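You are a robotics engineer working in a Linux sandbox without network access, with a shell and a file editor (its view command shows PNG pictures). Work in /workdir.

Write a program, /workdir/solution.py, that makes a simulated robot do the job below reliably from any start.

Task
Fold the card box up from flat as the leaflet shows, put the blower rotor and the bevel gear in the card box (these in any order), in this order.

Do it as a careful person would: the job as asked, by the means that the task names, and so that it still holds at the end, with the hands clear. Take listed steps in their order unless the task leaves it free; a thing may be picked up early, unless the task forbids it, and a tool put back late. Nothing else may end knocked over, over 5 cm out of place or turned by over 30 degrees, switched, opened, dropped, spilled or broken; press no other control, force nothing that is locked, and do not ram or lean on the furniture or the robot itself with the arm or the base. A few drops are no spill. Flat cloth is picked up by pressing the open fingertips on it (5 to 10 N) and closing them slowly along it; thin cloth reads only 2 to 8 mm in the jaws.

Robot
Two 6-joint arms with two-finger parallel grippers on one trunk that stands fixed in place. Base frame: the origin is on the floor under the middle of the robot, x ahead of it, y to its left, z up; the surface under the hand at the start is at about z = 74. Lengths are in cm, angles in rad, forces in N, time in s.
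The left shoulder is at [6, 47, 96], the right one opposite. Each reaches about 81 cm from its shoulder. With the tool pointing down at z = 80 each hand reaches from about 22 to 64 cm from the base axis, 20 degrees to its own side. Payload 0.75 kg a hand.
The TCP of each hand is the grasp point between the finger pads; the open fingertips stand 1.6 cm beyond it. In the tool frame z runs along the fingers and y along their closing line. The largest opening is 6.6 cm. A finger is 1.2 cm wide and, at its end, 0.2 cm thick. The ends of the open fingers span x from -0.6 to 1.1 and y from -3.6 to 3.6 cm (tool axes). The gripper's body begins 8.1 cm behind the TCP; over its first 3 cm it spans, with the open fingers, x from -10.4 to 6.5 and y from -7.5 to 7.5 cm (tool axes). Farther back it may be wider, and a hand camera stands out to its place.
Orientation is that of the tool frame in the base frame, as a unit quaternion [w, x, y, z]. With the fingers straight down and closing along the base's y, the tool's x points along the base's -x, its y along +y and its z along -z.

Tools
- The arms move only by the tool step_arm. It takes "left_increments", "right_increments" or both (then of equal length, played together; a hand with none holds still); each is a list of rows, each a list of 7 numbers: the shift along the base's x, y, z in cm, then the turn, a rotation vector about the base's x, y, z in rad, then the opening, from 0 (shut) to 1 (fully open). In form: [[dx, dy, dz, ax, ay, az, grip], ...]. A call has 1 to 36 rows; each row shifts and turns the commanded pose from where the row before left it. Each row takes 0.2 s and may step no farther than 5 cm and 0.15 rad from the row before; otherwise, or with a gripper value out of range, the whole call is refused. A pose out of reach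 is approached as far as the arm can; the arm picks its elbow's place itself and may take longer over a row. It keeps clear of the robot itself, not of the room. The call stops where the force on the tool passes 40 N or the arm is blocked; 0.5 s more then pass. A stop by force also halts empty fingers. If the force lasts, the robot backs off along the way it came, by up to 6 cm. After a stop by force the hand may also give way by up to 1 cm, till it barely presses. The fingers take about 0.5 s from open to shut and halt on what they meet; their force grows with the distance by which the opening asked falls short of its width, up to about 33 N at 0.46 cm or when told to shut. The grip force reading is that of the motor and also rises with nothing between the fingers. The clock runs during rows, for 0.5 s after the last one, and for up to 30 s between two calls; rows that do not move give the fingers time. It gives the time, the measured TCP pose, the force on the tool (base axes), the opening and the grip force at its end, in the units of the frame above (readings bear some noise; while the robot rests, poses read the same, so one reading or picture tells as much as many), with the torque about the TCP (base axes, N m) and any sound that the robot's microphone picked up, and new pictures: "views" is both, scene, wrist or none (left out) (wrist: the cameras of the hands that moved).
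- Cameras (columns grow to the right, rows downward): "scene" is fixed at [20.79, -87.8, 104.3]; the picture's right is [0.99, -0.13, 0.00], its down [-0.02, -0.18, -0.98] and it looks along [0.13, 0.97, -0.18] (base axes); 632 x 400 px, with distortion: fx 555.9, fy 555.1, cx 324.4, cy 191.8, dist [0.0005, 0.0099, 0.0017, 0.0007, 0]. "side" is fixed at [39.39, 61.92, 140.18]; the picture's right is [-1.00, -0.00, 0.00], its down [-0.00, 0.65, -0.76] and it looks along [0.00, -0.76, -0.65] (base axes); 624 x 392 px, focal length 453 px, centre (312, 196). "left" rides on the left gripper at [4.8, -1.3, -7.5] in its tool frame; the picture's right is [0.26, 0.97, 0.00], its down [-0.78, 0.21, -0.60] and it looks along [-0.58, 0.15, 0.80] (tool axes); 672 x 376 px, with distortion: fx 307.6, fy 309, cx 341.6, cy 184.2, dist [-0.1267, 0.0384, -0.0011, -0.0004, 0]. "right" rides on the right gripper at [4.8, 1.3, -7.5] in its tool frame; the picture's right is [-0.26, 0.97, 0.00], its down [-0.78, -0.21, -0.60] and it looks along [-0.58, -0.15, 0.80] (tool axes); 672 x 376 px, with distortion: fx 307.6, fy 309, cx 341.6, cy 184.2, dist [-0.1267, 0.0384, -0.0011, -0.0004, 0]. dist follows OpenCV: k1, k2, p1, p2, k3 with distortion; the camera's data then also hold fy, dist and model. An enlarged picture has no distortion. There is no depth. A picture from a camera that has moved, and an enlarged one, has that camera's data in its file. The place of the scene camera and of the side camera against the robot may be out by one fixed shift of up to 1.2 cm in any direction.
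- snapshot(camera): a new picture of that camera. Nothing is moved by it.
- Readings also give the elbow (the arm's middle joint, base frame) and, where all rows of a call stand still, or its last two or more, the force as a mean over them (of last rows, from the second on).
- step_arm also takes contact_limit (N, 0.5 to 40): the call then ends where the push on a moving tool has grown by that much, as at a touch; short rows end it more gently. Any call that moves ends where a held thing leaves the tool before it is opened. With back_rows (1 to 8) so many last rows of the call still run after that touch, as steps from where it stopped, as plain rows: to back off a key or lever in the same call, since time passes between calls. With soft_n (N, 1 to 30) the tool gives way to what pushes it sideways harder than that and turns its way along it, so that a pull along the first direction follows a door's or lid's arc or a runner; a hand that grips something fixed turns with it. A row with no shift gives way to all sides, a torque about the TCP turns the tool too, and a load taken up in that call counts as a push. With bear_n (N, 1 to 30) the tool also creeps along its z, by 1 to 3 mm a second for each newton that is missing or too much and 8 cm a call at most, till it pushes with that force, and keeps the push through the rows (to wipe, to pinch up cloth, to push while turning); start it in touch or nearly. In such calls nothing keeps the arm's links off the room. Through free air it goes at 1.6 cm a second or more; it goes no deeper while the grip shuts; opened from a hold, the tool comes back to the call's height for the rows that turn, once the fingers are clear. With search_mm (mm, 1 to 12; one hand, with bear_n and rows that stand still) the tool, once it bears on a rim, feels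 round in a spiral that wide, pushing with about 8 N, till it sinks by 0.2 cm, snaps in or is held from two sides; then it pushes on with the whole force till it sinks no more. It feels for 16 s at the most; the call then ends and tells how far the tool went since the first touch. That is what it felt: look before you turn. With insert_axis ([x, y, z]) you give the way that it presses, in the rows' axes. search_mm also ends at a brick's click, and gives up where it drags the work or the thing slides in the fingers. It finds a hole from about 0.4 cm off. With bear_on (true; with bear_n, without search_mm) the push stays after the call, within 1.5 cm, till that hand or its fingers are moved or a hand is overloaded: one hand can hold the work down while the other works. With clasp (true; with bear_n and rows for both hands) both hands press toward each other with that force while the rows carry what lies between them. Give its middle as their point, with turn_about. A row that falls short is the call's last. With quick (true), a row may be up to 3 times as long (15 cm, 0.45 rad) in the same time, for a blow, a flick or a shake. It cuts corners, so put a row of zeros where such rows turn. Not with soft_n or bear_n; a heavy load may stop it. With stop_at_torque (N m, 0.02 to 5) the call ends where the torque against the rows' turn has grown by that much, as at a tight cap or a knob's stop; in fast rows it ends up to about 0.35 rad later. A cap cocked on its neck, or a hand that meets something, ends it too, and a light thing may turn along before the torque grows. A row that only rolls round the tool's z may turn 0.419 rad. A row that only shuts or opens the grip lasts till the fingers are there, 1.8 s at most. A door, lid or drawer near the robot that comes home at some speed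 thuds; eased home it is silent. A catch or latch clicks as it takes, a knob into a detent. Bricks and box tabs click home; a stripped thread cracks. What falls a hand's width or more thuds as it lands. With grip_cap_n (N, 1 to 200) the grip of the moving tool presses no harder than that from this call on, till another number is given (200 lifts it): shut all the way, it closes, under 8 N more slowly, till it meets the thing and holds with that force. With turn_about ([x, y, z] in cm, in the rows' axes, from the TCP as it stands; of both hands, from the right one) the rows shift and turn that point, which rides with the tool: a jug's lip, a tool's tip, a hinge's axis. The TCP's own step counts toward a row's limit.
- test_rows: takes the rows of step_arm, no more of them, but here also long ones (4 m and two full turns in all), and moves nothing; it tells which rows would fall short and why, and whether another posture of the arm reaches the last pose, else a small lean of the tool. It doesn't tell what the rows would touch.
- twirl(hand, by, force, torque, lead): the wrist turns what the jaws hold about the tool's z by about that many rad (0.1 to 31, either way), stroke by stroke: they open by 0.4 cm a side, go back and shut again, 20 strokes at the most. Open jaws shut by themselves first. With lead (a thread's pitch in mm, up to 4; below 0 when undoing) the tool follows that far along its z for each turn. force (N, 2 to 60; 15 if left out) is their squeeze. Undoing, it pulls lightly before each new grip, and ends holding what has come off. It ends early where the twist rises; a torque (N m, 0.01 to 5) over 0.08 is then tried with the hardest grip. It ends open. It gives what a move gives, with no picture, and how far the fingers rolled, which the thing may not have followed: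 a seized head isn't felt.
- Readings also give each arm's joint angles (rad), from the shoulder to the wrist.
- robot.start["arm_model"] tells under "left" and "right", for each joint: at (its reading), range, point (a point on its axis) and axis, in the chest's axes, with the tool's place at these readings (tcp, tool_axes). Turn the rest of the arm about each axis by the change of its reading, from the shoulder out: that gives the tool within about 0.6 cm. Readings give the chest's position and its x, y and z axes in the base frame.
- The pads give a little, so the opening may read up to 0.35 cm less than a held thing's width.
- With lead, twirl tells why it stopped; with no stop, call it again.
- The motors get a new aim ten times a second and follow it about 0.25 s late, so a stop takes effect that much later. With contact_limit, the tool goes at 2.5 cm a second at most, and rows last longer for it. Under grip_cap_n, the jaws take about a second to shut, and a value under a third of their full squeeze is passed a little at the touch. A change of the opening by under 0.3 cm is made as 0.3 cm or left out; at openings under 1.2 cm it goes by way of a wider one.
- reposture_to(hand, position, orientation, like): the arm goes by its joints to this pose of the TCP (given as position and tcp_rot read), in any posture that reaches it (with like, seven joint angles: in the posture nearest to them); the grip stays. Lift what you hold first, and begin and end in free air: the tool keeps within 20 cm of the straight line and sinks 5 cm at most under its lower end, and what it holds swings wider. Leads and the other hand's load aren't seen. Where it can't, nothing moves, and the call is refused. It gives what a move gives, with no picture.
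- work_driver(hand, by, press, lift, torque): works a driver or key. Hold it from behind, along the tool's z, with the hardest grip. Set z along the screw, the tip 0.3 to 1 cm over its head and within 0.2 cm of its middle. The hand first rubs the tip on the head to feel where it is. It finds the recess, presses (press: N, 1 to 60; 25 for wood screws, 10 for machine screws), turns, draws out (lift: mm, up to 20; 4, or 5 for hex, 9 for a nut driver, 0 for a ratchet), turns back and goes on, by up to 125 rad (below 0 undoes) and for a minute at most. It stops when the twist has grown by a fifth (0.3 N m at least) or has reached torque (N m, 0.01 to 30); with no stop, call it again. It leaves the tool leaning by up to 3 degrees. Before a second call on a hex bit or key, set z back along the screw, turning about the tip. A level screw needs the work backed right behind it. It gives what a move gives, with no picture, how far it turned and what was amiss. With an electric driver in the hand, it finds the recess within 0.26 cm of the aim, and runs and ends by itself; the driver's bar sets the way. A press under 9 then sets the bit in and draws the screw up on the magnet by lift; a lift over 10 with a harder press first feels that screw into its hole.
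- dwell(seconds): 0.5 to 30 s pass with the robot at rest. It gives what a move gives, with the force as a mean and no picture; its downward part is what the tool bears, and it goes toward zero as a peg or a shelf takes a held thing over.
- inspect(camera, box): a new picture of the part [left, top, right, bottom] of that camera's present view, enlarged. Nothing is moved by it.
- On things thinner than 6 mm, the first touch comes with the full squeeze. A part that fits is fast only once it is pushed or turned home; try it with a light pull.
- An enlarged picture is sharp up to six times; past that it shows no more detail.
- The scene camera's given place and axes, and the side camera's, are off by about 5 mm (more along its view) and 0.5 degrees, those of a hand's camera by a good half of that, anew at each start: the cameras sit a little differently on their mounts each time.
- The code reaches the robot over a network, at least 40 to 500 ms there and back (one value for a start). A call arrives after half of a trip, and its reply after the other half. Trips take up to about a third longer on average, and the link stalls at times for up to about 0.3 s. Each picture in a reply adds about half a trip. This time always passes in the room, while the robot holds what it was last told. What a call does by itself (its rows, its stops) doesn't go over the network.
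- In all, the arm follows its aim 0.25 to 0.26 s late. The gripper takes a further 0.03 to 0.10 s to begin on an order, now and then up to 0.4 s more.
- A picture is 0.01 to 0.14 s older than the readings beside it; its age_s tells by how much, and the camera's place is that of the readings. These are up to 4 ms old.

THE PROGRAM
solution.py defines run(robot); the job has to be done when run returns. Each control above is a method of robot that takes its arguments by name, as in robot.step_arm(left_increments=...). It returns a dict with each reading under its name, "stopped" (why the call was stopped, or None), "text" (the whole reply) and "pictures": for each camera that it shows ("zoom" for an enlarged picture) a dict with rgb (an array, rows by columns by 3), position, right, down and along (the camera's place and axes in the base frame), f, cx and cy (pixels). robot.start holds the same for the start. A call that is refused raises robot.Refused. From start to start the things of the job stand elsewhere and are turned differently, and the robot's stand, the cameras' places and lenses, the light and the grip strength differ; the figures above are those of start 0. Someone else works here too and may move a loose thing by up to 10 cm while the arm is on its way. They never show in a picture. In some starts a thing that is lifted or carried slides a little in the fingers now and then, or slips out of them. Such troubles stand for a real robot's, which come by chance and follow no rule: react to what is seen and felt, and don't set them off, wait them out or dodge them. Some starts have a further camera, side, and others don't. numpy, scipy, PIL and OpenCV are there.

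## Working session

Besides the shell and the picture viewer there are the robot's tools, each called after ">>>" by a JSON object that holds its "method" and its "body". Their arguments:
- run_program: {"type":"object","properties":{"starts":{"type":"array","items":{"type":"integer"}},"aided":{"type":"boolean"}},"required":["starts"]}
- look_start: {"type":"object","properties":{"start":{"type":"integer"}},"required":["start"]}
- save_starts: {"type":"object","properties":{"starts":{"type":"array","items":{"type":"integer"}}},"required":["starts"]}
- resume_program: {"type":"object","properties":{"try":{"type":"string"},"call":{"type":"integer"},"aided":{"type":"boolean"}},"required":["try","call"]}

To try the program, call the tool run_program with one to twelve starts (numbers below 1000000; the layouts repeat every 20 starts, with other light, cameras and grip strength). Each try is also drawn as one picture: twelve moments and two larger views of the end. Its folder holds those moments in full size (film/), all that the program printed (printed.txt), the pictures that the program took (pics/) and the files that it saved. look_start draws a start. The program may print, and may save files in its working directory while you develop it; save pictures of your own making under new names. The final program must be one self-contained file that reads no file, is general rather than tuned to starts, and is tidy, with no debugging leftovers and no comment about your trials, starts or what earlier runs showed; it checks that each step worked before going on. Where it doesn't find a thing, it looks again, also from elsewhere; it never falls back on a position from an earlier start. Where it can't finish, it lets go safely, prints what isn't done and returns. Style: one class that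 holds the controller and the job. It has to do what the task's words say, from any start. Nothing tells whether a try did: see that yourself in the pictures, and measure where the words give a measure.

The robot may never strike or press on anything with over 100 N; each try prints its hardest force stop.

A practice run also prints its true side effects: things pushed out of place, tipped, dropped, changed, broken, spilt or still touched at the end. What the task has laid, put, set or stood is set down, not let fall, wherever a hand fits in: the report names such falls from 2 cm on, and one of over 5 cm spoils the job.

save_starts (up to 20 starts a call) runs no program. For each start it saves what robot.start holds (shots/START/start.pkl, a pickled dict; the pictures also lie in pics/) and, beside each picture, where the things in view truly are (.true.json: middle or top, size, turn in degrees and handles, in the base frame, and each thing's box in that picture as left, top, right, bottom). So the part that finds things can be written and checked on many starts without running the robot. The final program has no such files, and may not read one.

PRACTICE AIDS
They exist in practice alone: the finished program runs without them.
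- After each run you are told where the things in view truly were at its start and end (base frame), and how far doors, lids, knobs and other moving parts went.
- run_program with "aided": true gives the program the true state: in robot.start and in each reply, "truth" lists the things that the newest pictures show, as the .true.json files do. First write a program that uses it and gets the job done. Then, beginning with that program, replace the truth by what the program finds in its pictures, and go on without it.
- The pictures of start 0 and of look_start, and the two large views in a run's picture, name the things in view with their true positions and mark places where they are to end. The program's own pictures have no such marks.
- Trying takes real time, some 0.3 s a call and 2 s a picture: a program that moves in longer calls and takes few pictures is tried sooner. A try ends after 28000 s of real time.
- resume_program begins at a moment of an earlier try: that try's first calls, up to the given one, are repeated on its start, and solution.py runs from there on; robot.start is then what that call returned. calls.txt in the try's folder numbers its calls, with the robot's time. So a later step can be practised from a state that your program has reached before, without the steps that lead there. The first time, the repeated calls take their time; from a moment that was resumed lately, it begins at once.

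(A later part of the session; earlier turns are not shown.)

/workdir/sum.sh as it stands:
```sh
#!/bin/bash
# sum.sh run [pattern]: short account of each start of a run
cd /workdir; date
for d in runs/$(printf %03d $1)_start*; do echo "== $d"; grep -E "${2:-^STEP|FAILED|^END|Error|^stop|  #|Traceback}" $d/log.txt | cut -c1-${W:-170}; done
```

```bash
cd /workdir && ./sum.sh 75
```

```text
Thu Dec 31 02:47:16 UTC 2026
== runs/075_start0
STEP 1 survey  call 0 t0 |  box[35.4  0.5 36. ] t0
STEP 2 slide_blank  call 6 t6 |  box[35.4  0.5 36. ] t0
STEP 3 survey  call 17 t31 |  box[31.4 16.   4. ] t0
STEP 4 open_wall 1 call 25 t42 |  box[31. 16.  4.] t0
STEP 5 raise_wall 1 call 58 t83 | B18 box[30.  16.1  7. ] t0
STEP 6 straighten 39.0 call 82 t129 | B85 rb-4 lb-4 box[29.4 16.1 10. ] t0
STEP 7 open_wall -1 call 91 t144 | B85 rb-4 lb-4 box[39.1 17.1  3. ] t0
STEP 8 raise_wall -1 call 124 t177 | F21 B84 rf-0 rb-4 lb-4 box[39.2 16.7  4. ] t0
STEP 9 fold_ear -1 1 call 150 t224 | F85 B84 rf-6 lf-6 rb-4 lb-4 box[39.6 16.6  2. ] t0
STEP 10 fold_ear 1 1 call 164 t253 | F78 B84 rf-6 lf90 rb-4 lb-4 box[40.2 16.9  0. ] t0
STEP 11 fold_ear -1 -1 call 177 t281 | F78 B78 rf-6 lf90 rb-4 lb90 box[40.2 16.9  0. ] t0
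STEP 12 fold_ear 1 -1 call 195 t318 | F80 B88 rf89 lf90 rb-4 lb90 box[38.  17.3  3. ] t0
STEP 13 square_walls -1 call 209 t348 | F80 B88 rf89 lf90 rb90 lb90 Lo1 box[31.8 17.7  1. ] t0
STEP 14 crease_flap -1 call 216 t358 | F86 B88 rf89 lf90 rb90 lb90 Lo1 box[31.8 17.7  1. ] t0
STEP 15 roll_flap -1 call 232 t390 | F85 B87 rf89 lf90 rb90 lb90 Ro50 Rt32 Ri2 Lo0 box[32.1  9.7  2. ] t0
  # ['heard: click, click']
  # ['stops so far: 1, the hardest at 40 N', 'stopped in row 2 (right hand): the force on the tool passed its limit at 40 N (the readings are from after the stop); the co
FAILED RuntimeError('a move was stopped') ['roll_flap:1071', 'lock_tabs:1084', 'move:616'] F86 B87 rf90 lf90 rb90 lb90 Ro90 Rt81 Ri98 box[34.  10.1  1. ] t0
STEP 16 survey  call 246 t412 | F86 B87 rf90 lf90 rb90 lb90 Ro90 Rt81 Ri98 box[34.  10.1  1. ] t0
STEP 17 roll_flap -1 call 254 t423 | F86 B87 rf90 lf90 rb90 lb90 Ro90 Rt81 Ri98 box[33.9 10.1  1. ] t0
FAILED RuntimeError('the box does not look as it should') ['roll_flap:1047', 'view_flap:997', 'view_end:702', 'look:695', 'adopt:687'] F86 B89 rf90 lf90 rb90 lb90 Ro90 Rt
STEP 18 survey  call 262 t443 | F86 B89 rf90 lf90 rb90 lb90 Ro90 Rt81 Ri98 box[32.6 10.3  4. ] t0
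STEP 19 roll_flap -1 call 269 t453 | F86 B89 rf90 lf90 rb90 lb90 Ro90 Rt81 Ri98 box[32.6 10.3  4. ] t0
STEP 20 square_walls -1 call 296 t509 | F84 B88 rf90 lf90 rb90 lb90 Ro90 Rt81 Ri98 box[32.9  6.   3. ] t0
STEP 21 roll_flap -1 call 304 t521 | F84 B88 rf90 lf90 rb90 lb90 Ro90 Rt81 Ri98 box[34.2  3.8  2. ] t0
stop
== runs/075_start1
STEP 1 survey  call 0 t0 |  box[ 38.7  23.  -11. ] t0
STEP 2 slide_blank  call 6 t4 |  box[ 38.7  23.  -11. ] t0
FAILED RuntimeError('the box does not look as it should') ['slide_blank:815', 'hover:778', 'look:695', 'adopt:687']  box[ 38.7  23.  -11. ] t0
STEP 3 survey  call 9 t12 |  box[ 38.7  23.  -11. ] t0
STEP 4 slide_blank  call 16 t20 |  box[ 38.7  23.  -11. ] t0
STEP 5 survey  call 27 t44 |  box[32.4 24.6  2. ] t0
STEP 6 open_wall 1 call 35 t55 |  box[32.4 24.5  2. ] t0
STEP 7 raise_wall 1 call 69 t94 | B22 box[31.7 24.   4. ] t0
STEP 8 straighten 39.0 call 91 t137 | B86 rb-8 lb-8 box[31.7 24.   4. ] t0
STEP 9 open_wall -1 call 100 t152 | B86 lf1 rb-8 lb-8 box[39.8 18.1  8. ] t0
STEP 10 straighten 39.0 call 133 t182 | F11 B86 rf1 lf0 rb-8 lb-8 box[39.4 17.5  9. ] t0
STEP 11 open_wall -1 call 141 t196 | F11 B86 rf1 lf0 rb-8 lb-8 box[40.9 18.1  8. ] t0
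STEP 12 straighten 39.0 call 174 t226 | F33 B86 rf-1 lf0 rb-8 lb-8 box[40.6 17.7  9. ] t0
STEP 13 raise_wall -1 call 183 t241 | F32 B86 rf-1 lf0 rb-8 lb-8 box[39.9 18.3  7. ] t0
STEP 14 fold_ear -1 1 call 206 t282 | F87 B85 rf-11 lf-11 rb-8 lb-8 box[39.7 17.9  7. ] t0
  # ['stops so far: 1, the hardest at 52 N', 'stopped in row 4 (left hand): the force on the tool passed its limit at 52 N (the readings are from after the stop); the com
FAILED RuntimeError('a move was stopped') ['fold_ear:986', 'go:624', 'move:616'] F87 B85 rf-11 lf-4 rb-8 lb-8 box[39.7 17.9  7. ] t0
STEP 15 survey  call 213 t290 | F86 B85 rf-11 lf-4 rb-8 lb-8 box[39.7 17.9  7. ] t0
STEP 16 fold_ear -1 1 call 221 t300 | F86 B85 rf-11 lf-9 rb-8 lb-8 box[39.  17.8  5. ] t0
STEP 17 fold_ear 1 1 call 243 t346 | F78 B85 rf-11 lf84 rb-8 lb-8 box[38.8 17.5  5. ] t0
STEP 18 fold_ear 1 1 call 255 t372 | F77 B77 rf-11 lf73 rb-8 lb44 box[39.8 17.6 -1. ] t0
STEP 19 fold_ear -1 -1 call 267 t399 | F77 B77 rf-11 lf73 rb-8 lb82 box[39.8 17.5 -1. ] t0
FAILED RuntimeError('the work lies out of reach') ['fold_ear:992', 'view_end:700', 'first_reachable:562'] F78 B90 rf89 lf73 rb-8 lb82 box[39.1 19.5  7. ] t0
stop
== runs/075_start13
STEP 1 survey  call 0 t0 |  box[35.3 26.6 24. ] t0
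STEP 2 slide_blank  call 6 t5 |  box[35.3 26.6 24. ] t0
FAILED RuntimeError('the card lies out of reach') ['slide_blank:815', 'pressing_spot:773']  box[35.3 26.6 24. ] t0
STEP 3 survey  call 11 t15 |  box[35.3 26.6 24. ] t0
STEP 4 slide_blank  call 18 t24 |  box[35.3 26.6 24. ] t0
FAILED RuntimeError('the card lies out of reach') ['slide_blank:815', 'pressing_spot:773']  box[35.3 26.6 24. ] t0
STEP 5 survey  call 23 t35 |  box[35.3 26.6 24. ] t0
STEP 6 slide_blank  call 30 t44 |  box[35.3 26.6 24. ] t0
STEP 7 survey  call 42 t69 |  box[33.3 22.5 -2. ] t0
STEP 8 open_wall 1 call 50 t81 |  box[32.7 22.8 -4. ] t0
STEP 9 raise_wall 1 call 82 t121 | B24 box[31.8 22.  -1. ] t0
STEP 10 straighten 39.0 call 105 t165 | B85 rb-5 lb-5 box[31.3 21.8  2. ] t0
STEP 11 open_wall -1 call 114 t180 | B85 rb-5 lb-5 box[39.3 22.1 -2. ] t0
STEP 12 raise_wall -1 call 148 t213 | F25 B85 rf-1 rb-5 lb-5 box[38.9 21.3  0. ] t0
STEP 13 fold_ear -1 1 call 172 t258 | F84 B84 rf-1 lf-1 rb-5 lb-5 box[39.5 21.4 -2. ] t0
STEP 14 fold_ear 1 1 call 185 t286 | F78 B84 rf-1 lf90 rb-5 lb-5 box[39.8 21.6 -3. ] t0
STEP 15 fold_ear -1 -1 call 197 t312 | F78 B75 rf-1 lf90 rb-5 lb87 box[39.8 21.6 -3. ] t0
FAILED RuntimeError('the work lies out of reach') ['fold_ear:992', 'view_end:700', 'first_reachable:562'] F78 B88 rf91 lf89 rb-5 lb86 box[38.  22.3 -2. ] t0
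stop
== runs/075_start17
STEP 1 survey  call 0 t0 |  box[42.1 -2.4  7. ] t0
STEP 2 slide_blank  call 6 t6 |  box[42.1 -2.4  7. ] t0
STEP 3 survey  call 17 t31 |  box[34.5 16.  -5. ] t0
STEP 4 open_wall 1 call 25 t42 |  box[34.6 16.1 -4. ] t0
STEP 5 raise_wall 1 call 60 t85 | B21 rf1 box[34.1 16.  -2. ] t0
  # ['stops so far: 1, the hardest at 40 N', 'stopped in row 1 (right hand): the force on the tool passed its limit at 40 N (the readings are from after the stop); the co
FAILED RuntimeError('a move was stopped') ['raise_wall:906', 'hold:806', 'move:616'] B21 rf1 box[34.1 16.1 -2. ] t0
STEP 6 survey  call 69 t98 | B21 rf1 box[34.1 16.1 -2. ] t0
STEP 7 raise_wall 1 call 76 t107 | B21 rf1 Ro1 box[35.2 16.3  2. ] t0
STEP 8 straighten 39.0 call 101 t161 | B84 rf1 rb-1 lb-1 box[34.4 16.2  5. ] t0
STEP 9 open_wall -1 call 110 t177 | B84 rf1 rb-1 lb-1 box[38.9 17.4 -3. ] t0
STEP 10 raise_wall -1 call 144 t210 | F27 B84 rf1 rb-1 lb-1 box[38.4 16.8 -1. ] t0
STEP 11 fold_ear -1 1 call 169 t255 | F83 B84 rf-1 lf-1 rb-1 lb-1 box[38.6 16.5 -3. ] t0
STEP 12 fold_ear 1 1 call 181 t282 | F78 B84 rf-1 lf90 rb-1 lb-1 box[38.8 16.6 -4. ] t0
STEP 13 fold_ear -1 -1 call 193 t309 | F78 B75 rf-1 lf90 rb-1 lb86 box[38.8 16.6 -4. ] t0
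STEP 14 fold_ear 1 -1 call 211 t347 | F75 B90 rf88 lf90 rb-1 lb86 box[38.1 17.4 -3. ] t0
STEP 15 square_walls -1 call 225 t377 | F75 B89 rf88 lf90 rb90 lb86 box[33.1 16.9 -3. ] t0
STEP 16 crease_flap -1 call 232 t388 | F83 B89 rf88 lf90 rb90 lb86 box[33.1 16.9 -3. ] t0
STEP 17 roll_flap -1 call 248 t419 | F83 B88 rf88 lf90 rb90 lb86 Ro50 Rt25 Ri2 box[33.1  9.6 -4. ] t0
  # ['heard: click, click']
STEP 18 crease_flap 1 call 272 t456 | F84 B89 rf90 lf90 rb90 lb86 Ro90 Rt86 Ri93 box[34. 10. -2.] t0
STEP 19 roll_flap 1 call 294 t499 | F84 B90 rf90 lf90 rb90 lb87 Ro90 Rt86 Ri93 Lo50 Lt26 Li2 box[32.9  6.4 -3. ] t0
  # ['heard: click, click']
STEP 20 pick_part blower rotor call 317 t535 | F86 B90 rf90 lf90 rb90 lb90 Ro90 Rt86 Ri93 Lo90 Lt89 Li91 box[33.3  6.1 -4. ] t0
STEP 21 place_part blower rotor call 331 t554 | F86 B90 rf90 lf90 rb90 lb90 Ro90 Rt86 Ri93 Lo90 Lt89 Li91 box[33.3  6.1 -4. ] t0
STEP 22 pick_part bevel gear call 339 t566 | F86 B90 rf90 lf90 rb90 lb90 Ro90 Rt86 Ri93 Lo90 Lt89 Li91 box[33.2  5.9 -4. ] t0
STEP 23 place_part bevel gear call 351 t580 | F86 B90 rf90 lf90 rb90 lb90 Ro90 Rt86 Ri93 Lo90 Lt89 Li91 box[33.2  5.9 -4. ] t0
END None F86 B90 rf90 lf90 rb90 lb90 Ro90 Rt86 Ri93 Lo90 Lt89 Li91 box[33.2  5.8 -3. ] t0 [[32.3, 7.5, 75.6], [32.3, 2.3, 75.5]]
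```

```bash
cd /workdir && sed -n '/^STEP 14/,$p' runs/075_start0/log.txt | cut -c1-230
```

```text
STEP 14 crease_flap -1 call 216 t358 | F86 B88 rf89 lf90 rb90 lb90 Lo1 box[31.8 17.7  1. ] t0
 carried t359 l [6.6 3.  3.3] F [ 2. -1.  3.] op 0.2/32 | F86 B88 rf89 lf90 rb90 lb90 Lo1 box[31.8 17.7  1. ] t0
 axes right (-90, 0, -20)
 look39 r 33+260/102 box [-0.7  0.4  0.2] dz -0.57 w [-0.2 -3.3 -2.9] F86 B86 rf90 lf88 rb90 lb85 Ro1 Rt-1 Ri-1
 lifted t368 l [7.8 2.5 6. ] F [-1.  1. -5.] op 0.2/33 | F85 B76 rf89 lf90 rb90 lb90 Lo0 box[32.1 17.5  2. ] t12
   m[0.0 0.0 0.0] [-6 -9 1] [1.9 -20.6 2.8] H[0.3 0.4 0.1] [0 3 -3] [6.8 2.9 6.0] F85 B76 rf89 lf90 rb90 lb90 Lo0 box[32.4 18.   2. ] t12
   m[-0.1 0.2 0.2] [-1 -5 -3] [1.5 -18.3 6.9] H[0.1 1.0 -0.1] [-1 6 14] [7.0 3.0 3.3] F85 B87 rf89 lf90 rb90 lb90 Ro14 Rt16 Ri14 Lo0 box[32.2 18.4  2. ] t0
   m[-0.4 1.1 0.8] [-5 -9 1] [1.3 -14.3 11.3] H[0.1 1.0 -0.1] [-1 7 13] [7.0 2.9 3.3] F85 B87 rf89 lf90 rb90 lb90 Ro50 Rt12 Ri7 Lo0 box[32.2 18.4  2. ] t0
   m[-0.6 1.2 0.3] [6 5 -1] [1.2 -9.4 12.9] H[-0.0 0.3 -0.0] [-4 7 7] [7.0 2.9 3.3] F85 B87 rf89 lf90 rb90 lb90 Ro79 Rt11 Ri6 Lo0 box[32.1  9.7  2. ] t0
   m[-0.4 0.9 0.5] [-5 -8 1] [1.5 -3.1 10.9] H[-0.0 0.3 -0.0] [-3 5 7] [7.0 2.9 3.3] F85 B87 rf90 lf90 rb90 lb90 Ro90 Rt59 Ri13 Lo0 box[32.1  9.7  2. ] t0
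   m[-0.5 0.7 0.1] [5 6 -3] [1.3 -13.7 10.6] H[-0.0 0.3 -0.1] [-2 2 10] [7.0 2.9 3.3] F85 B87 rf89 lf90 rb90 lb90 Ro50 Rt32 Ri2 Lo0 box[32.1  9.7  2. ] t0
 axes right (-90, 0, -12)
 look40 r 35+304/77 120+280/54 119+276/19 box [-1.   0.3 -1.2] dz -0.32 w [-0.4 -2.5 -2.9] F86 B86 rf90 lf88 rb90 lb85 Ro46 Rt26 Ri5
STEP 15 roll_flap -1 call 232 t390 | F85 B87 rf89 lf90 rb90 lb90 Ro50 Rt32 Ri2 Lo0 box[32.1  9.7  2. ] t0
 carried t393 l [8.  2.9 3.3] F [-2.  0.  5.] op 0.2/33 | F85 B88 rf89 lf90 rb90 lb90 Ro50 Rt32 Ri2 Lo0 box[33.7  9.9  1. ] t0
 axes right (-90, 0, -12)
 look41 r 24+292/76 box [-1.1  0.2 -1.1] dz -0.18 w [-0.8 -2.2 -2.9] F86 B86 rf90 lf88 rb91 lb85 Ro44 Rt27 Ri6
 axes right (0, 0, -3)
   m[-0.2 0.1 -0.3] [-5 -9 3] [-1.5 -10.7 7.6] H[0.1 0.3 -0.0] [-2 1 6] [6.9 2.9 3.3] F85 B87 rf90 lf90 rb90 lb90 Ro90 Rt70 Ri9 Lo0 box[33.7  9.9  1. ] t0
   m[0.1 -0.4 -0.0] [1 2 4] [-1.2 -9.7 4.6] H[0.1 0.3 -0.0] [-2 0 7] [6.9 2.9 3.3] F86 B87 rf90 lf90 rb90 lb90 Ro90 Rt99 Ri25 Lo0 box[33.7  9.9  1. ] t0
   m[0.2 -0.3 0.1] [4 10 4] [-1.3 -10.2 2.7] H[0.1 0.2 -0.0] [-2 0 7] [6.9 2.9 3.3] F86 B87 rf90 lf90 rb90 lb90 Ro89 Rt98 Ri62 Lo0 box[33.7  9.8  2. ] t0
 shut t409 r [  0.6 -10.7   1.8] F [ 1.  1. 11.] op 0.8/33 | F86 B87 rf90 lf90 rb90 lb90 Ro90 Rt69 Ri111 Lo0 box[33.9 10.1  1. ] t0
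  # ['heard: click, click']
 down t410 r [  0.6 -10.7   1.2] F [ 1.  2. 14.] op 0.9/10 | F86 B87 rf90 lf90 rb90 lb90 Ro90 Rt81 Ri99 Lo0 box[33.9 10.1  2. ] t0
  # ['stops so far: 1, the hardest at 40 N', 'stopped in row 2 (right hand): the force on the tool passed its limit at 40 N (the readings are from after the stop); the commanded pose is now the measured one']
FAILED RuntimeError('a move was stopped') ['roll_flap:1071', 'lock_tabs:1084', 'move:616'] F86 B87 rf90 lf90 rb90 lb90 Ro90 Rt81 Ri98 box[34.  10.1  1. ] t0
 pic 42
STEP 16 survey  call 246 t412 | F86 B87 rf90 lf90 rb90 lb90 Ro90 Rt81 Ri98 box[34.  10.1  1. ] t0
 look43 l 26+247/107 53+245/98 107+247/64 box [-1.6 -0.3 -2.8] dz -0.27 w [ 2.8  0.5 -1. ] F85 B84 rf90 lf85 rb91 lb82 Ro44 Rt27 Ri6
 look44 l 73+294/98 89+294/87 123+299/104 box [-0.9  4.2 -3.5] dz -0.18 w [ 2.6  0.7 -1. ] F89 B80 rf90 lf88 rb91 lb85 Ro51 Rt30 Ri6 Lo52 Lt56 Li37
 look45 l 28+246/109 box [-1.6 -0.3 -2.8] dz -0.29 w [ 2.8  0.5 -1. ] F85 B84 rf90 lf85 rb91 lb82 Ro44 Rt27 Ri6
 look46 r 663+391/33 box [-1.6 -0.3 -2.8] dz -0.15 w [-3.4  0.4 -2.9] F85 B84 rf90 lf85 rb91 lb82 Ro44 Rt27 Ri6
 look47 l 194+294/120 box [-1.6 -0.3 -2.8] dz 0.02 w [ 2.   2.9 -1.2] F85 B84 rf90 lf85 rb91 lb82 Ro44 Rt27 Ri6
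 look48 r 17050+0/0 box [-1.6 -0.3 -2.8] dz -0.18 w [-0.8 -2.2 -2.9] F85 B84 rf90 lf85 rb91 lb82 Ro44 Rt27 Ri6
 part blower rotor [[0.9, 31.4, -22.9, 74.0]] [32.0, -25.2, 75.7]
 part bevel gear [[0.8, 39.1, -24.9, 74.0]] [39.9, -26.9, 75.6]
STEP 17 roll_flap -1 call 254 t423 | F86 B87 rf90 lf90 rb90 lb90 Ro90 Rt81 Ri98 box[33.9 10.1  1. ] t0
 axes left (90, 1, 18)
 look49 l 23+234/102 box [-0.  -0.1 -2.8] dz -0.38 w [ 1.2  0.9 -1. ] F84 B84 rf90 lf85 rb91 lb82 Ro44 Rt27 Ri6
 pinched t437 l [6.8 3.4 3.2] F [-5.  5.  2.] op 0.2/33 | F86 B88 rf90 lf90 rb90 lb90 Ro90 Rt81 Ri98 box[33.9 10.1  1. ] t0
 carried t439 l [6.8 3.6 3.2] F [ 5. -3.  3.] op 0.2/34 | F86 B89 rf90 lf90 rb90 lb90 Ro90 Rt81 Ri98 box[32.7 10.2  4. ] t0
 axes right (-90, 0, -12)
 look50 r 1075+400/40 box [-0.6 -0.7 -1.6] dz -0.41 w [-0.2 -2.7 -3. ] F84 B84 rf91 lf85 rb90 lb82 Ro44 Rt27 Ri6
FAILED RuntimeError('the box does not look as it should') ['roll_flap:1047', 'view_flap:997', 'view_end:702', 'look:695', 'adopt:687'] F86 B89 rf90 lf90 rb90 lb90 Ro90 Rt81 Ri98 box[32.6 10.3  4. ] t0
 pic 51
STEP 18 survey  call 262 t443 | F86 B89 rf90 lf90 rb90 lb90 Ro90 Rt81 Ri98 box[32.6 10.3  4. ] t0
 look52 l 26+261/102 53+259/75 94+253/48 box [-2.  -0.4 -3.8] dz -0.37 w [ 2.2  0.9 -1. ] F85 B85 rf90 lf84 rb91 lb78 Ro44 Rt27 Ri6
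 look53 l 76+269/104 100+278/84 167+288/66 box [-0.9  4.  -4.5] dz -0.31 w [ 2.5 -0.  -1. ] F89 B81 rf90 lf85 rb91 lb82 Ro51 Rt30 Ri6 Lo52 Lt56 Li37
 look54 l 136+221/34 box [-0.9  4.  -4.5] dz -0.40 w [-5.6 -1.5 -1. ] F89 B81 rf90 lf85 rb91 lb82 Ro51 Rt30 Ri6 Lo52 Lt56 Li37
 look55 r 42+355/20 box [-0.9  4.  -4.5] dz -0.10 w [-1.1 -2.9 -2.9] F89 B81 rf90 lf85 rb91 lb82 Ro51 Rt30 Ri6 Lo52 Lt56 Li37
 look56 l 72+271/107 box [-0.9  4.  -4.5] dz -0.30 w [ 2.5  0.  -1.1] F89 B81 rf90 lf85 rb91 lb82 Ro51 Rt30 Ri6 Lo52 Lt56 Li37
 look57 r 1000+0/0 box [-0.9  4.  -4.5] dz -0.09 w [-0.8 -2.2 -2.9] F89 B81 rf90 lf85 rb91 lb82 Ro51 Rt30 Ri6 Lo52 Lt56 Li37
 part blower rotor [[0.9, 31.5, -22.9, 74.0]] [32.0, -25.2, 75.7]
 part bevel gear [[0.8, 39.2, -25.0, 74.0]] [39.9, -26.9, 75.6]
STEP 19 roll_flap -1 call 269 t453 | F86 B89 rf90 lf90 rb90 lb90 Ro90 Rt81 Ri98 box[32.6 10.3  4. ] t0
 axes left (90, 1, 18)
 look58 l 83+212/38 box [-0.7  3.8 -3.4] dz -0.16 w [ 2.2  0.1 -1. ] F89 B81 rf90 lf85 rb91 lb82 Ro51 Rt30 Ri6 Lo52 Lt56 Li37
 pinched t467 l [6.8 3.3 3.2] F [-4.  3.  3.] op 0.2/33 | F86 B89 rf90 lf90 rb90 lb90 Ro90 Rt81 Ri98 box[32.2 10.3  3. ] t0
 carried t469 l [6.9 3.5 3.2] F [-3.  2.  8.] op 0.2/33 | F86 B89 rf90 lf90 rb90 lb90 Ro90 Rt81 Ri98 box[33.   6.2  3. ] t0
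 axes right (-90, 0, -12)
 look59 r 78+309/23 box [-1.4  5.2 -2.5] dz -0.04 w [-1.4 -2.6 -2.9] F89 B81 rf90 lf85 rb91 lb82 Ro55 Rt32 Ri7 Lo52 Lt56 Li37
 axes right (0, 0, -3)
   m[-0.3 0.1 -0.5] [-3 -8 0] [-1.9 -5.6 7.4] H[0.1 0.1 -0.0] [-2 1 9] [6.8 6.9 3.2] F86 B89 rf90 lf90 rb90 lb90 Ro90 Rt81 Ri98 box[33.   6.2  3. ] t0
   m[0.1 -0.8 -0.7] [-1 -3 1] [-1.5 -5.0 3.9] H[0.1 0.1 -0.0] [-2 2 8] [6.8 6.9 3.2] F86 B89 rf90 lf90 rb90 lb90 Ro90 Rt81 Ri98 box[33.   6.2  3. ] t0
   m[0.5 -1.2 -0.4] [3 4 0] [-1.1 -6.1 2.2] H[0.1 0.1 -0.0] [-1 1 9] [6.8 6.9 3.2] F86 B89 rf90 lf90 rb90 lb90 Ro90 Rt81 Ri98 box[33.   6.2  3. ] t0
 shut t488 r [  0.4 -10.4   1.3] F [3. 2. 1.] op 0.0/26 | F86 B89 rf90 lf90 rb90 lb90 Ro90 Rt81 Ri98 box[33.   6.2  3. ] t0
 down t490 r [  0.3 -10.6   0.7] F [-3. -6. 17.] op 0.0/26 | F86 B88 rf90 lf90 rb90 lb90 Ro90 Rt81 Ri98 box[33.   6.2  3. ] t0
 shut t494 r [ 3.4 -9.9  1.9] F [-2. -3.  1.] op 0.0/26 | F86 B88 rf90 lf90 rb90 lb90 Ro90 Rt81 Ri98 box[32.9  6.1  3. ] t0
 down t496 r [  3.2 -10.3   0.7] F [-0.  2. 10.] op 0.0/26 | F86 B88 rf90 lf90 rb90 lb90 Ro90 Rt81 Ri98 box[32.9  6.1  3. ] t0
 shut t500 r [ -3.2 -10.3   1.4] F [ 4.  5. -3.] op 0.0/25 | F86 B88 rf90 lf90 rb90 lb90 Ro90 Rt81 Ri98 box[32.9  6.1  3. ] t0
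 down t502 r [ -3.3 -10.8   0.8] F [ 1.  1. 10.] op 0.0/26 | F84 B88 rf90 lf90 rb90 lb90 Ro90 Rt81 Ri98 box[32.9  6.1  3. ] t0
 axes right (-90, 0, -12)
 look60 r 83+280/23 111+277/18 228+231/17 box [-1.7  6.5 -2.1] dz 0.01 w [-1.8 -2.8 -2.9] F89 B81 rf90 lf85 rb91 lb82 Ro54 Rt27 Ri5 Lo52 Lt56 Li37
STEP 20 square_walls -1 call 296 t509 | F84 B88 rf90 lf90 rb90 lb90 Ro90 Rt81 Ri98 box[32.9  6.   3. ] t0
 carried t512 l [8.3 0.9 3.2] F [-0.  1.  8.] op 0.2/33 | F84 B88 rf90 lf90 rb90 lb90 Ro90 Rt81 Ri98 box[34.2  3.8  2. ] t0
 axes right (-90, 0, -12)
 look61 r 51+378/30 box [-1.3  6.7 -3.5] dz -0.18 w [-2.  -2.1 -2.9] F89 B75 rf90 lf85 rb91 lb82 Ro54 Rt27 Ri5 Lo52 Lt56 Li37
 axes right (-90, 0, -18)
   m[1.0 -0.1 0.0] [-3 -5 2] [-4.0 -0.2 4.2] H[0.1 0.3 0.0] [-1 1 8] [6.8 6.9 3.2] F84 B88 rf90 lf90 rb90 lb90 Ro90 Rt81 Ri98 box[34.2  3.8  2. ] t0
STEP 21 roll_flap -1 call 304 t521 | F84 B88 rf90 lf90 rb90 lb90 Ro90 Rt81 Ri98 box[34.2  3.8  2. ] t0
stop
```

View /workdir/runs/075_start17/film.png

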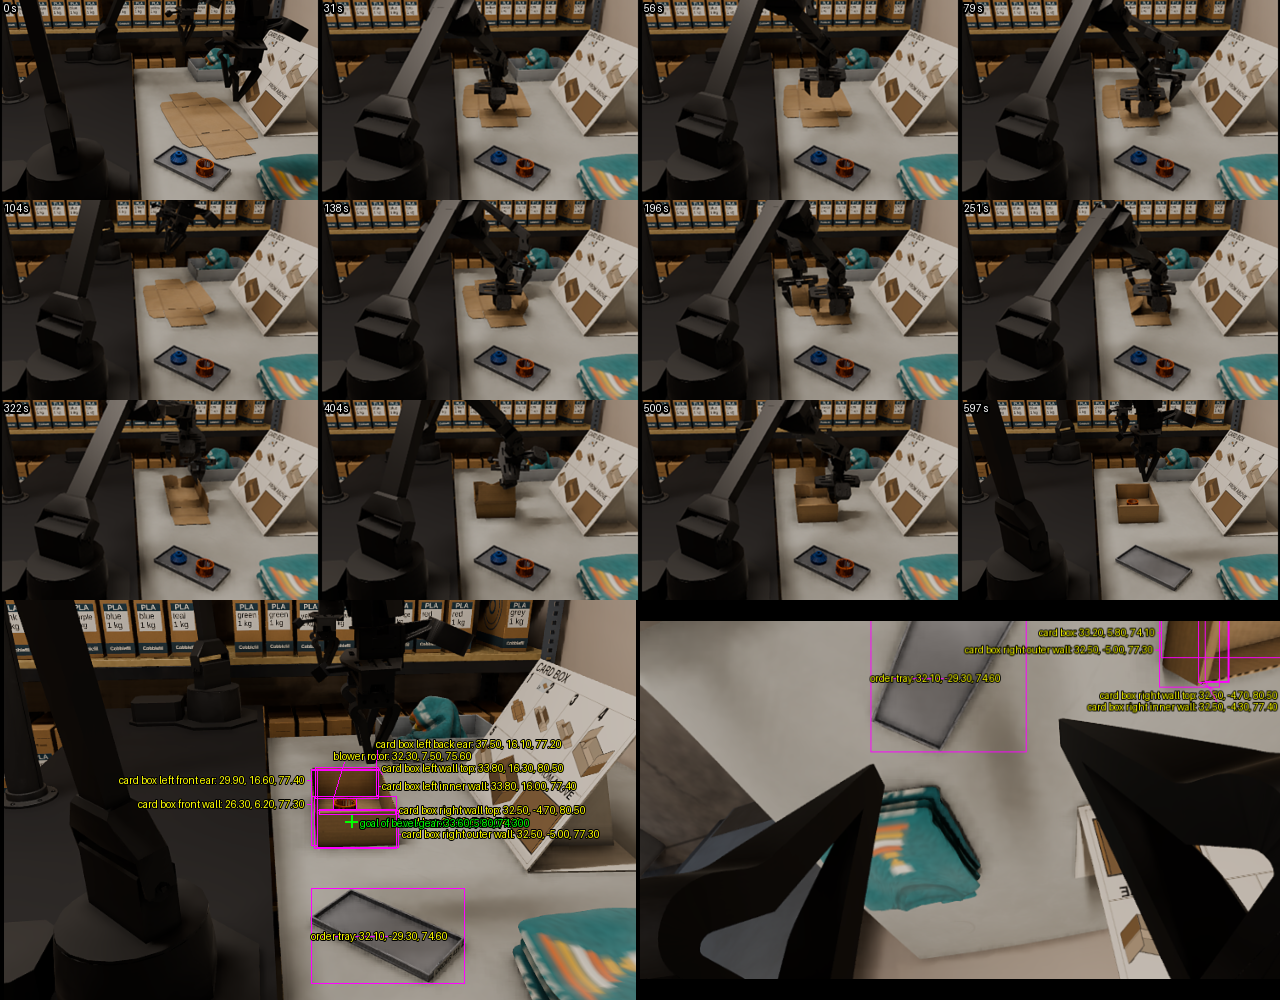

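```bash
cd /workdir && grep -v "^   m" runs/075_start1/log.txt | cut -c1-200 | sed -n '1,16p;36,125p'
```

```text
STEP 1 survey  call 0 t0 |  box[ 38.7  23.  -11. ] t0
 look1 l 24+44/175 25+44/172 25+44/171 box [0.5 1.6 4. ] dz 0.42 w [-6.4  2.5  5.8] 
 look2 l 33+72/200 33+72/200 33+72/200 box [ 2.3 -0.9 -4.7] dz 0.27 w [-4.6  3.6 -4.5] 
 look3 l 48+43/137 box [ 2.3 -0.9 -4.7] dz -0.32 w [-8.1 -1.6 -2. ] 
 look4 r 44+10/66 box [ 2.3 -0.9 -4.7] dz -0.34 w [ 3.7  1.9 -6. ] 
 look5 l 48+72/180 box [ 2.3 -0.9 -4.7] dz 0.08 w [-4.9  3.1 -3.5] 
 look6 r 96+20/13 box [ 2.3 -0.9 -4.7] dz 0.05 w [ 3.3 -0.3 -2.3] 
 part blower rotor [[1.1, 26.5, -7.3, 74.0], [1.0, 26.0, -7.1, 74.0], [1.0, 26.1, -6.9, 74.0], [1.0, 25.8, -9.8, 74.0]] [25.9, -7.7, 75.7]
 part bevel gear [[1.0, 29.4, -14.1, 74.0]] [30.0, -14.5, 75.6]
STEP 2 slide_blank  call 6 t4 |  box[ 38.7  23.  -11. ] t0
 hover left (0, 14) 13
 look7 l 348+36/11 box [ 2.7 -0.7 -5.5] dz 0.13 w [-4.8  3.9 -4.5] 
FAILED RuntimeError('the box does not look as it should') ['slide_blank:815', 'hover:778', 'look:695', 'adopt:687']  box[ 38.7  23.  -11. ] t0
 pic 8
STEP 3 survey  call 9 t12 |  box[ 38.7  23.  -11. ] t0
 look9 l 24+39/188 25+39/189 25+39/187 box [ 0.1 -0.5 -6.1] dz 0.32 w [-6.2  3.3 -4.4] 
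 part blower rotor [[1.0, 26.5, -7.5, 74.0], [1.0, 26.0, -7.3, 74.0], [1.0, 26.0, -7.8, 74.0]] [25.9, -7.7, 75.7]
 part bevel gear [[1.0, 30.2, -14.5, 74.0]] [30.0, -14.5, 75.6]
STEP 6 open_wall 1 call 35 t55 |  box[32.4 24.5  2. ] t0
 hover right (0.5, -13.5) 28
 look23 r 19+84/88 box [ 0.7  0.2 -2.8] dz 0.29 w [ 2.6  0.7 -4.7] 
 hold [  0.     0.   -23.03] t73 r [  0.9 -13.7   0.6] F [ 6. 11. 23.] op 6.6/0 |  box[32.4 24.4  2. ] t0
 axes left (103, 7, 8)
 look24 l 24+139/97 27+146/74 box [ 1.5  1.2 -7.6] dz 0.37 w [-4.8  2.8 -3.7] 
 down -0.10 t80 l [ 10.4 -10.    0.4] F [-5.  2.  5.] op 6.6/0 |  box[32.3 24.4  2. ] t0
 look25 l 46+150/100 46+150/98 46+151/98 box [ 1.4  1.5 -7.1] dz 0.29 w [-5.2  3.3 -3.8] B18
STEP 7 raise_wall 1 call 69 t94 | B22 box[31.7 24.   4. ] t0
 hover right (-1.2, -9.2) 37
 look26 r 16+133/92 box [ 0.2  0.1 -2.4] dz -0.00 w [ 1.4  1.7 -5. ] B18
 hold [  0.     0.   -16.87] t106 r [-1.8 -9.5  0.5] F [-2. -4. 23.] op 0.0/26 | B22 box[31.8 23.9  3. ] t0
 axes left (90, 14.0, 12)
 look27 l 26+71/106 38+67/86 box [ 0.2  1.4 -6.9] dz 0.17 w [-5.3  2.4 -3.5] B19
 look28 l 18+117/102 85+120/96 135+121/96 box [-0.1  0.5 -7.3] dz 0.20 w [-5.1  1.7 -3.5] B85 rb-8 lb-8
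STEP 8 straighten 39.0 call 91 t137 | B86 rb-8 lb-8 box[31.7 24.   4. ] t0
 axes left (90, 1, 18)
 look29 l 49+120/130 box [-0.7  0.7 -7.9] dz 0.21 w [-5.1  1.3 -3.5] B83 rb-8 lb-8
 pinched t145 l [6.6 3.3 3.1] F [1. 1. 7.] op 0.2/33 | B88 rb-8 lb-8 box[32.5 24.9  4. ] t0
 carried t148 l [6.6 3.4 3. ] F [-2. -0.  4.] op 0.2/33 | B89 lf1 rb-8 lb-8 box[39.8 18.1  8. ] t0
 axes left (90, 0, 12)
 look30 l 20+78/105 box [-0.9  0.2 -6.7] dz 0.20 w [-5.9  1.9 -3.5] B83 rb-8 lb-8
STEP 9 open_wall -1 call 100 t152 | B86 lf1 rb-8 lb-8 box[39.8 18.1  8. ] t0
 hover right (-0.5, -13.5) 28
 look31 r 26+76/92 box [ 0.4 -0.  -2.7] dz 0.22 w [ 1.8  1.7 -5.1] B83 rb-8 lb-8
 hold [  0.     0.   -25.06] t162 r [ -0.4 -13.7   0.4] F [ 3.  5. 24.] op 6.5/0 | B86 lf1 rb-8 lb-8 box[39.6 17.9  8. ] t0
 axes left (77, -7, 8)
 look32 l 13+253/139 22+253/111 box [ 1.6 -1.3 -6.3] dz 0.16 w [-3.7  3.9 -3.2] F-1 B83 rb-8 lb-8
 down 0.05 t169 l [-10.2 -10.1   0.6] F [ 0. -0. 13.] op 6.6/0 | B86 lf1 rb-8 lb-8 box[39.6 17.8  8. ] t0
 look33 l 15+244/146 14+244/117 13+246/110 box [ 1.7 -1.5 -6.9] dz 0.19 w [-3.2  3.9 -3.2] F7 B83 rb-8 lb-8
STEP 10 straighten 39.0 call 133 t182 | F11 B86 rf1 lf0 rb-8 lb-8 box[39.4 17.5  9. ] t0
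 axes left (90, 1, 18)
 look34 l 80+84/116 box [-0.3  0.5 -7.3] dz -0.12 w [-4.2  1.5 -3.2] F2 B83 rb-8 lb-8
 pinched t191 l [6.8 3.1 3.2] F [-5.  2.  2.] op 0.2/34 | F11 B89 rf1 lf0 rb-8 lb-8 box[40.8 18.1  8. ] t0
 carried t192 l [6.8 3.1 3.2] F [-2.  2.  8.] op 0.2/33 | F11 B89 rf1 lf0 rb-8 lb-8 box[40.9 18.1  8. ] t0
 axes left (90, 0, 12)
 look35 l 18+76/93 box [-1.1  0.4 -6.8] dz -0.05 w [-4.8  1.5 -3.2] F2 B83 rb-8 lb-8
STEP 11 open_wall -1 call 141 t196 | F11 B86 rf1 lf0 rb-8 lb-8 box[40.9 18.1  8. ] t0
 hover right (-0.5, -13.5) 28
 look36 r 44+83/73 box [ 0.2 -0.3 -2.3] dz 0.03 w [ 0.7  0.9 -5.1] F2 B83 rb-8 lb-8
 hold [  0.     0.   -24.78] t206 r [ -0.6 -13.5   0.2] F [ 4.  4. 25.] op 6.5/0 | F11 B86 rf1 lf0 rb-8 lb-8 box[40.9 18.1  8. ] t0
 axes left (77, -7, 8)
 look37 l 15+237/121 16+241/114 box [ 1.8 -1.3 -6.3] dz -0.01 w [-4.2  2.3 -2.9] F2 B83 rb-8 lb-8
 down -0.30 t213 l [-10.4  -9.8   0.2] F [ 2. -5.  8.] op 6.5/0 | F11 B86 rf1 lf0 rb-8 lb-8 box[40.8 18.   8. ] t0
 look38 l 17+233/95 17+233/92 20+232/92 box [ 1.8 -1.4 -6.6] dz 0.08 w [-3.3  2.8 -2.9] F27 B83 rb-8 lb-8
STEP 12 straighten 39.0 call 174 t226 | F33 B86 rf-1 lf0 rb-8 lb-8 box[40.6 17.7  9. ] t0
 axes left (90, 1, 18)
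 look39 l 83+66/109 box [-0.3  0.5 -6.2] dz -0.01 w [-4.8  2.1 -2.9] F27 B83 rb-8 lb-8
 pinched t236 l [6.7 3.1 3.2] F [-5.  2.  2.] op 0.2/32 | F33 B90 rf-1 lf0 rb-8 lb-8 box[41.4 18.  10. ] t0
 carried t238 l [6.5 3.3 3.2] F [ 5. -3.  2.] op 0.2/33 | F32 B90 rf-1 lf0 rb-8 lb-8 box[39.9 18.3  7. ] t0
 axes left (90, 0, 12)
 look40 l 21+80/103 box [-0.9  0.3 -5.6] dz 0.14 w [-5.3  2.2 -2.9] F27 B83 rb-8 lb-8
STEP 13 raise_wall -1 call 183 t241 | F32 B86 rf-1 lf0 rb-8 lb-8 box[39.9 18.3  7. ] t0
 hover right (1.2, -9.2) 31
 look41 r 21+136/72 box [ 0.1 -0.  -2.8] dz 0.18 w [ 1.1  1.7 -5.2] F27 B83 rb-8 lb-8
 hold [  0.    0.  -21.7] t252 r [ 0.8 -9.5  0.4] F [ 5.  6. 23.] op 0.0/25 | F32 B86 rf-1 lf0 rb-8 lb-8 box[39.7 18.1  7. ] t0
 axes left (80, -11.0, 12)
 look42 l 8+251/85 20+252/54 box [ 0.8 -1.5 -6.7] dz 0.17 w [-4.   2.3 -2.5] F29 B83 rb-8 lb-8
 look43 l 16+285/131 145+285/109 209+285/113 box [ 0.2 -0.4 -6.3] dz 0.08 w [-4.5  2.5 -2.5] F84 B83 rf-8 lf-9 rb-8 lb-8
STEP 14 fold_ear -1 1 call 206 t282 | F87 B85 rf-11 lf-11 rb-8 lb-8 box[39.7 17.9  7. ] t0
 hold [  0.     0.   -18.41] t284 r [ 1.5 -8.9  0.4] F [-6. -8. 26.] op 0.0/26 | F87 B85 rf-11 lf-11 rb-8 lb-8 box[39.7 17.9  7. ] t0
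 axes left (90, 0, 12)
 look44 l 18+195/105 box [-0.5  0.  -5.8] dz 0.04 w [-5.   2.  -2.5] F84 B85 rf-8 lf-10 rb-8 lb-8
 axes left (90, 12, 12, 0)
  # ['stops so far: 1, the hardest at 52 N', 'stopped in row 4 (left hand): the force on the tool passed its limit at 52 N (the readings are from after the stop); the commanded pose is now the measure
FAILED RuntimeError('a move was stopped') ['fold_ear:986', 'go:624', 'move:616'] F87 B85 rf-11 lf-4 rb-8 lb-8 box[39.7 17.9  7. ] t0
 pic 45
STEP 15 survey  call 213 t290 | F86 B85 rf-11 lf-4 rb-8 lb-8 box[39.7 17.9  7. ] t0
 look46 l 34+192/145 37+192/146 37+191/144 box [-0.2  0.1 -4.5] dz -0.06 w [-5.8  3.  -2.5] F81 B83 rf-8 lf-5 rb-8 lb-8
 look47 l 23+195/156 23+195/156 23+195/156 box [ 1.  -0.7 -2.1] dz -0.08 w [-5.2  3.8 -2.5] F79 B84 rf-8 lf-5 rb-8 lb-8
 look48 l 44+183/124 box [ 1.  -0.7 -2.1] dz -0.01 w [-7.8  1.5 -1.8] F79 B84 rf-8 lf-5 rb-8 lb-8
 look49 r 80+45/66 box [ 1.  -0.7 -2.1] dz 0.19 w [ 3.   1.9 -4.1] F79 B84 rf-8 lf-5 rb-8 lb-8
 look50 l 24+195/156 box [ 1.  -0.7 -2.1] dz -0.07 w [-5.2  3.8 -2.5] F79 B84 rf-8 lf-5 rb-8 lb-8
 look51 r 811+106/3 box [ 1.  -0.7 -2.1] dz 0.18 w [ 1.1  1.8 -5.2] F79 B84 rf-8 lf-5 rb-8 lb-8
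 part blower rotor [[1.1, 26.0, -7.4, 74.0], [1.1, 26.1, -7.5, 74.0], [1.0, 26.8, -8.9, 74.0]] [25.9, -7.7, 75.7]
 part bevel gear [[1.0, 29.6, -14.4, 74.0]] [30.0, -14.5, 75.6]
STEP 16 fold_ear -1 1 call 221 t300 | F86 B85 rf-11 lf-9 rb-8 lb-8 box[39.  17.8  5. ] t0
 hover right (1.2, -9.2) 31
 look52 r 44+215/68 box [ 0.2  0.3 -2.2] dz 0.18 w [ 2.4  0.9 -4.2] F79 B84 rf-8 lf-5 rb-8 lb-8
 hold [  0.     0.   -23.87] t321 r [ 0.9 -9.4  0.4] F [-3. -0. 24.] op 0.0/26 | F86 B85 rf-11 lf-9 rb-8 lb-8 box[38.9 17.6  5. ] t0
 axes left (90, 0, 12)
 look53 l 21+201/97 box [-0.6  0.1 -5.4] dz 0.00 w [-4.9  2.5 -2.4] F83 B85 rf-8 lf-8 rb-8 lb-8
 axes left (90, 12, 12, 0)
 axes left (90, 0, 12)
 look54 l 17+171/76 28+170/69 58+174/63 box [-0.8  0.3 -6.1] dz -0.14 w [-4.3  2.4 -2.3] F78 B85 rf-8 lf81 rb-8 lb-8
STEP 17 fold_ear 1 1 call 243 t346 | F78 B85 rf-11 lf84 rb-8 lb-8 box[38.8 17.5  5. ] t0
 hold [  0.     0.   -23.87] t346 r [ 2.7 -9.1  0.4] F [ 2.  2. 26.] op 0.0/26 | F78 B85 rf-11 lf84 rb-8 lb-8 box[38.8 17.5  5. ] t0
 axes left (90, 0, 12)
```

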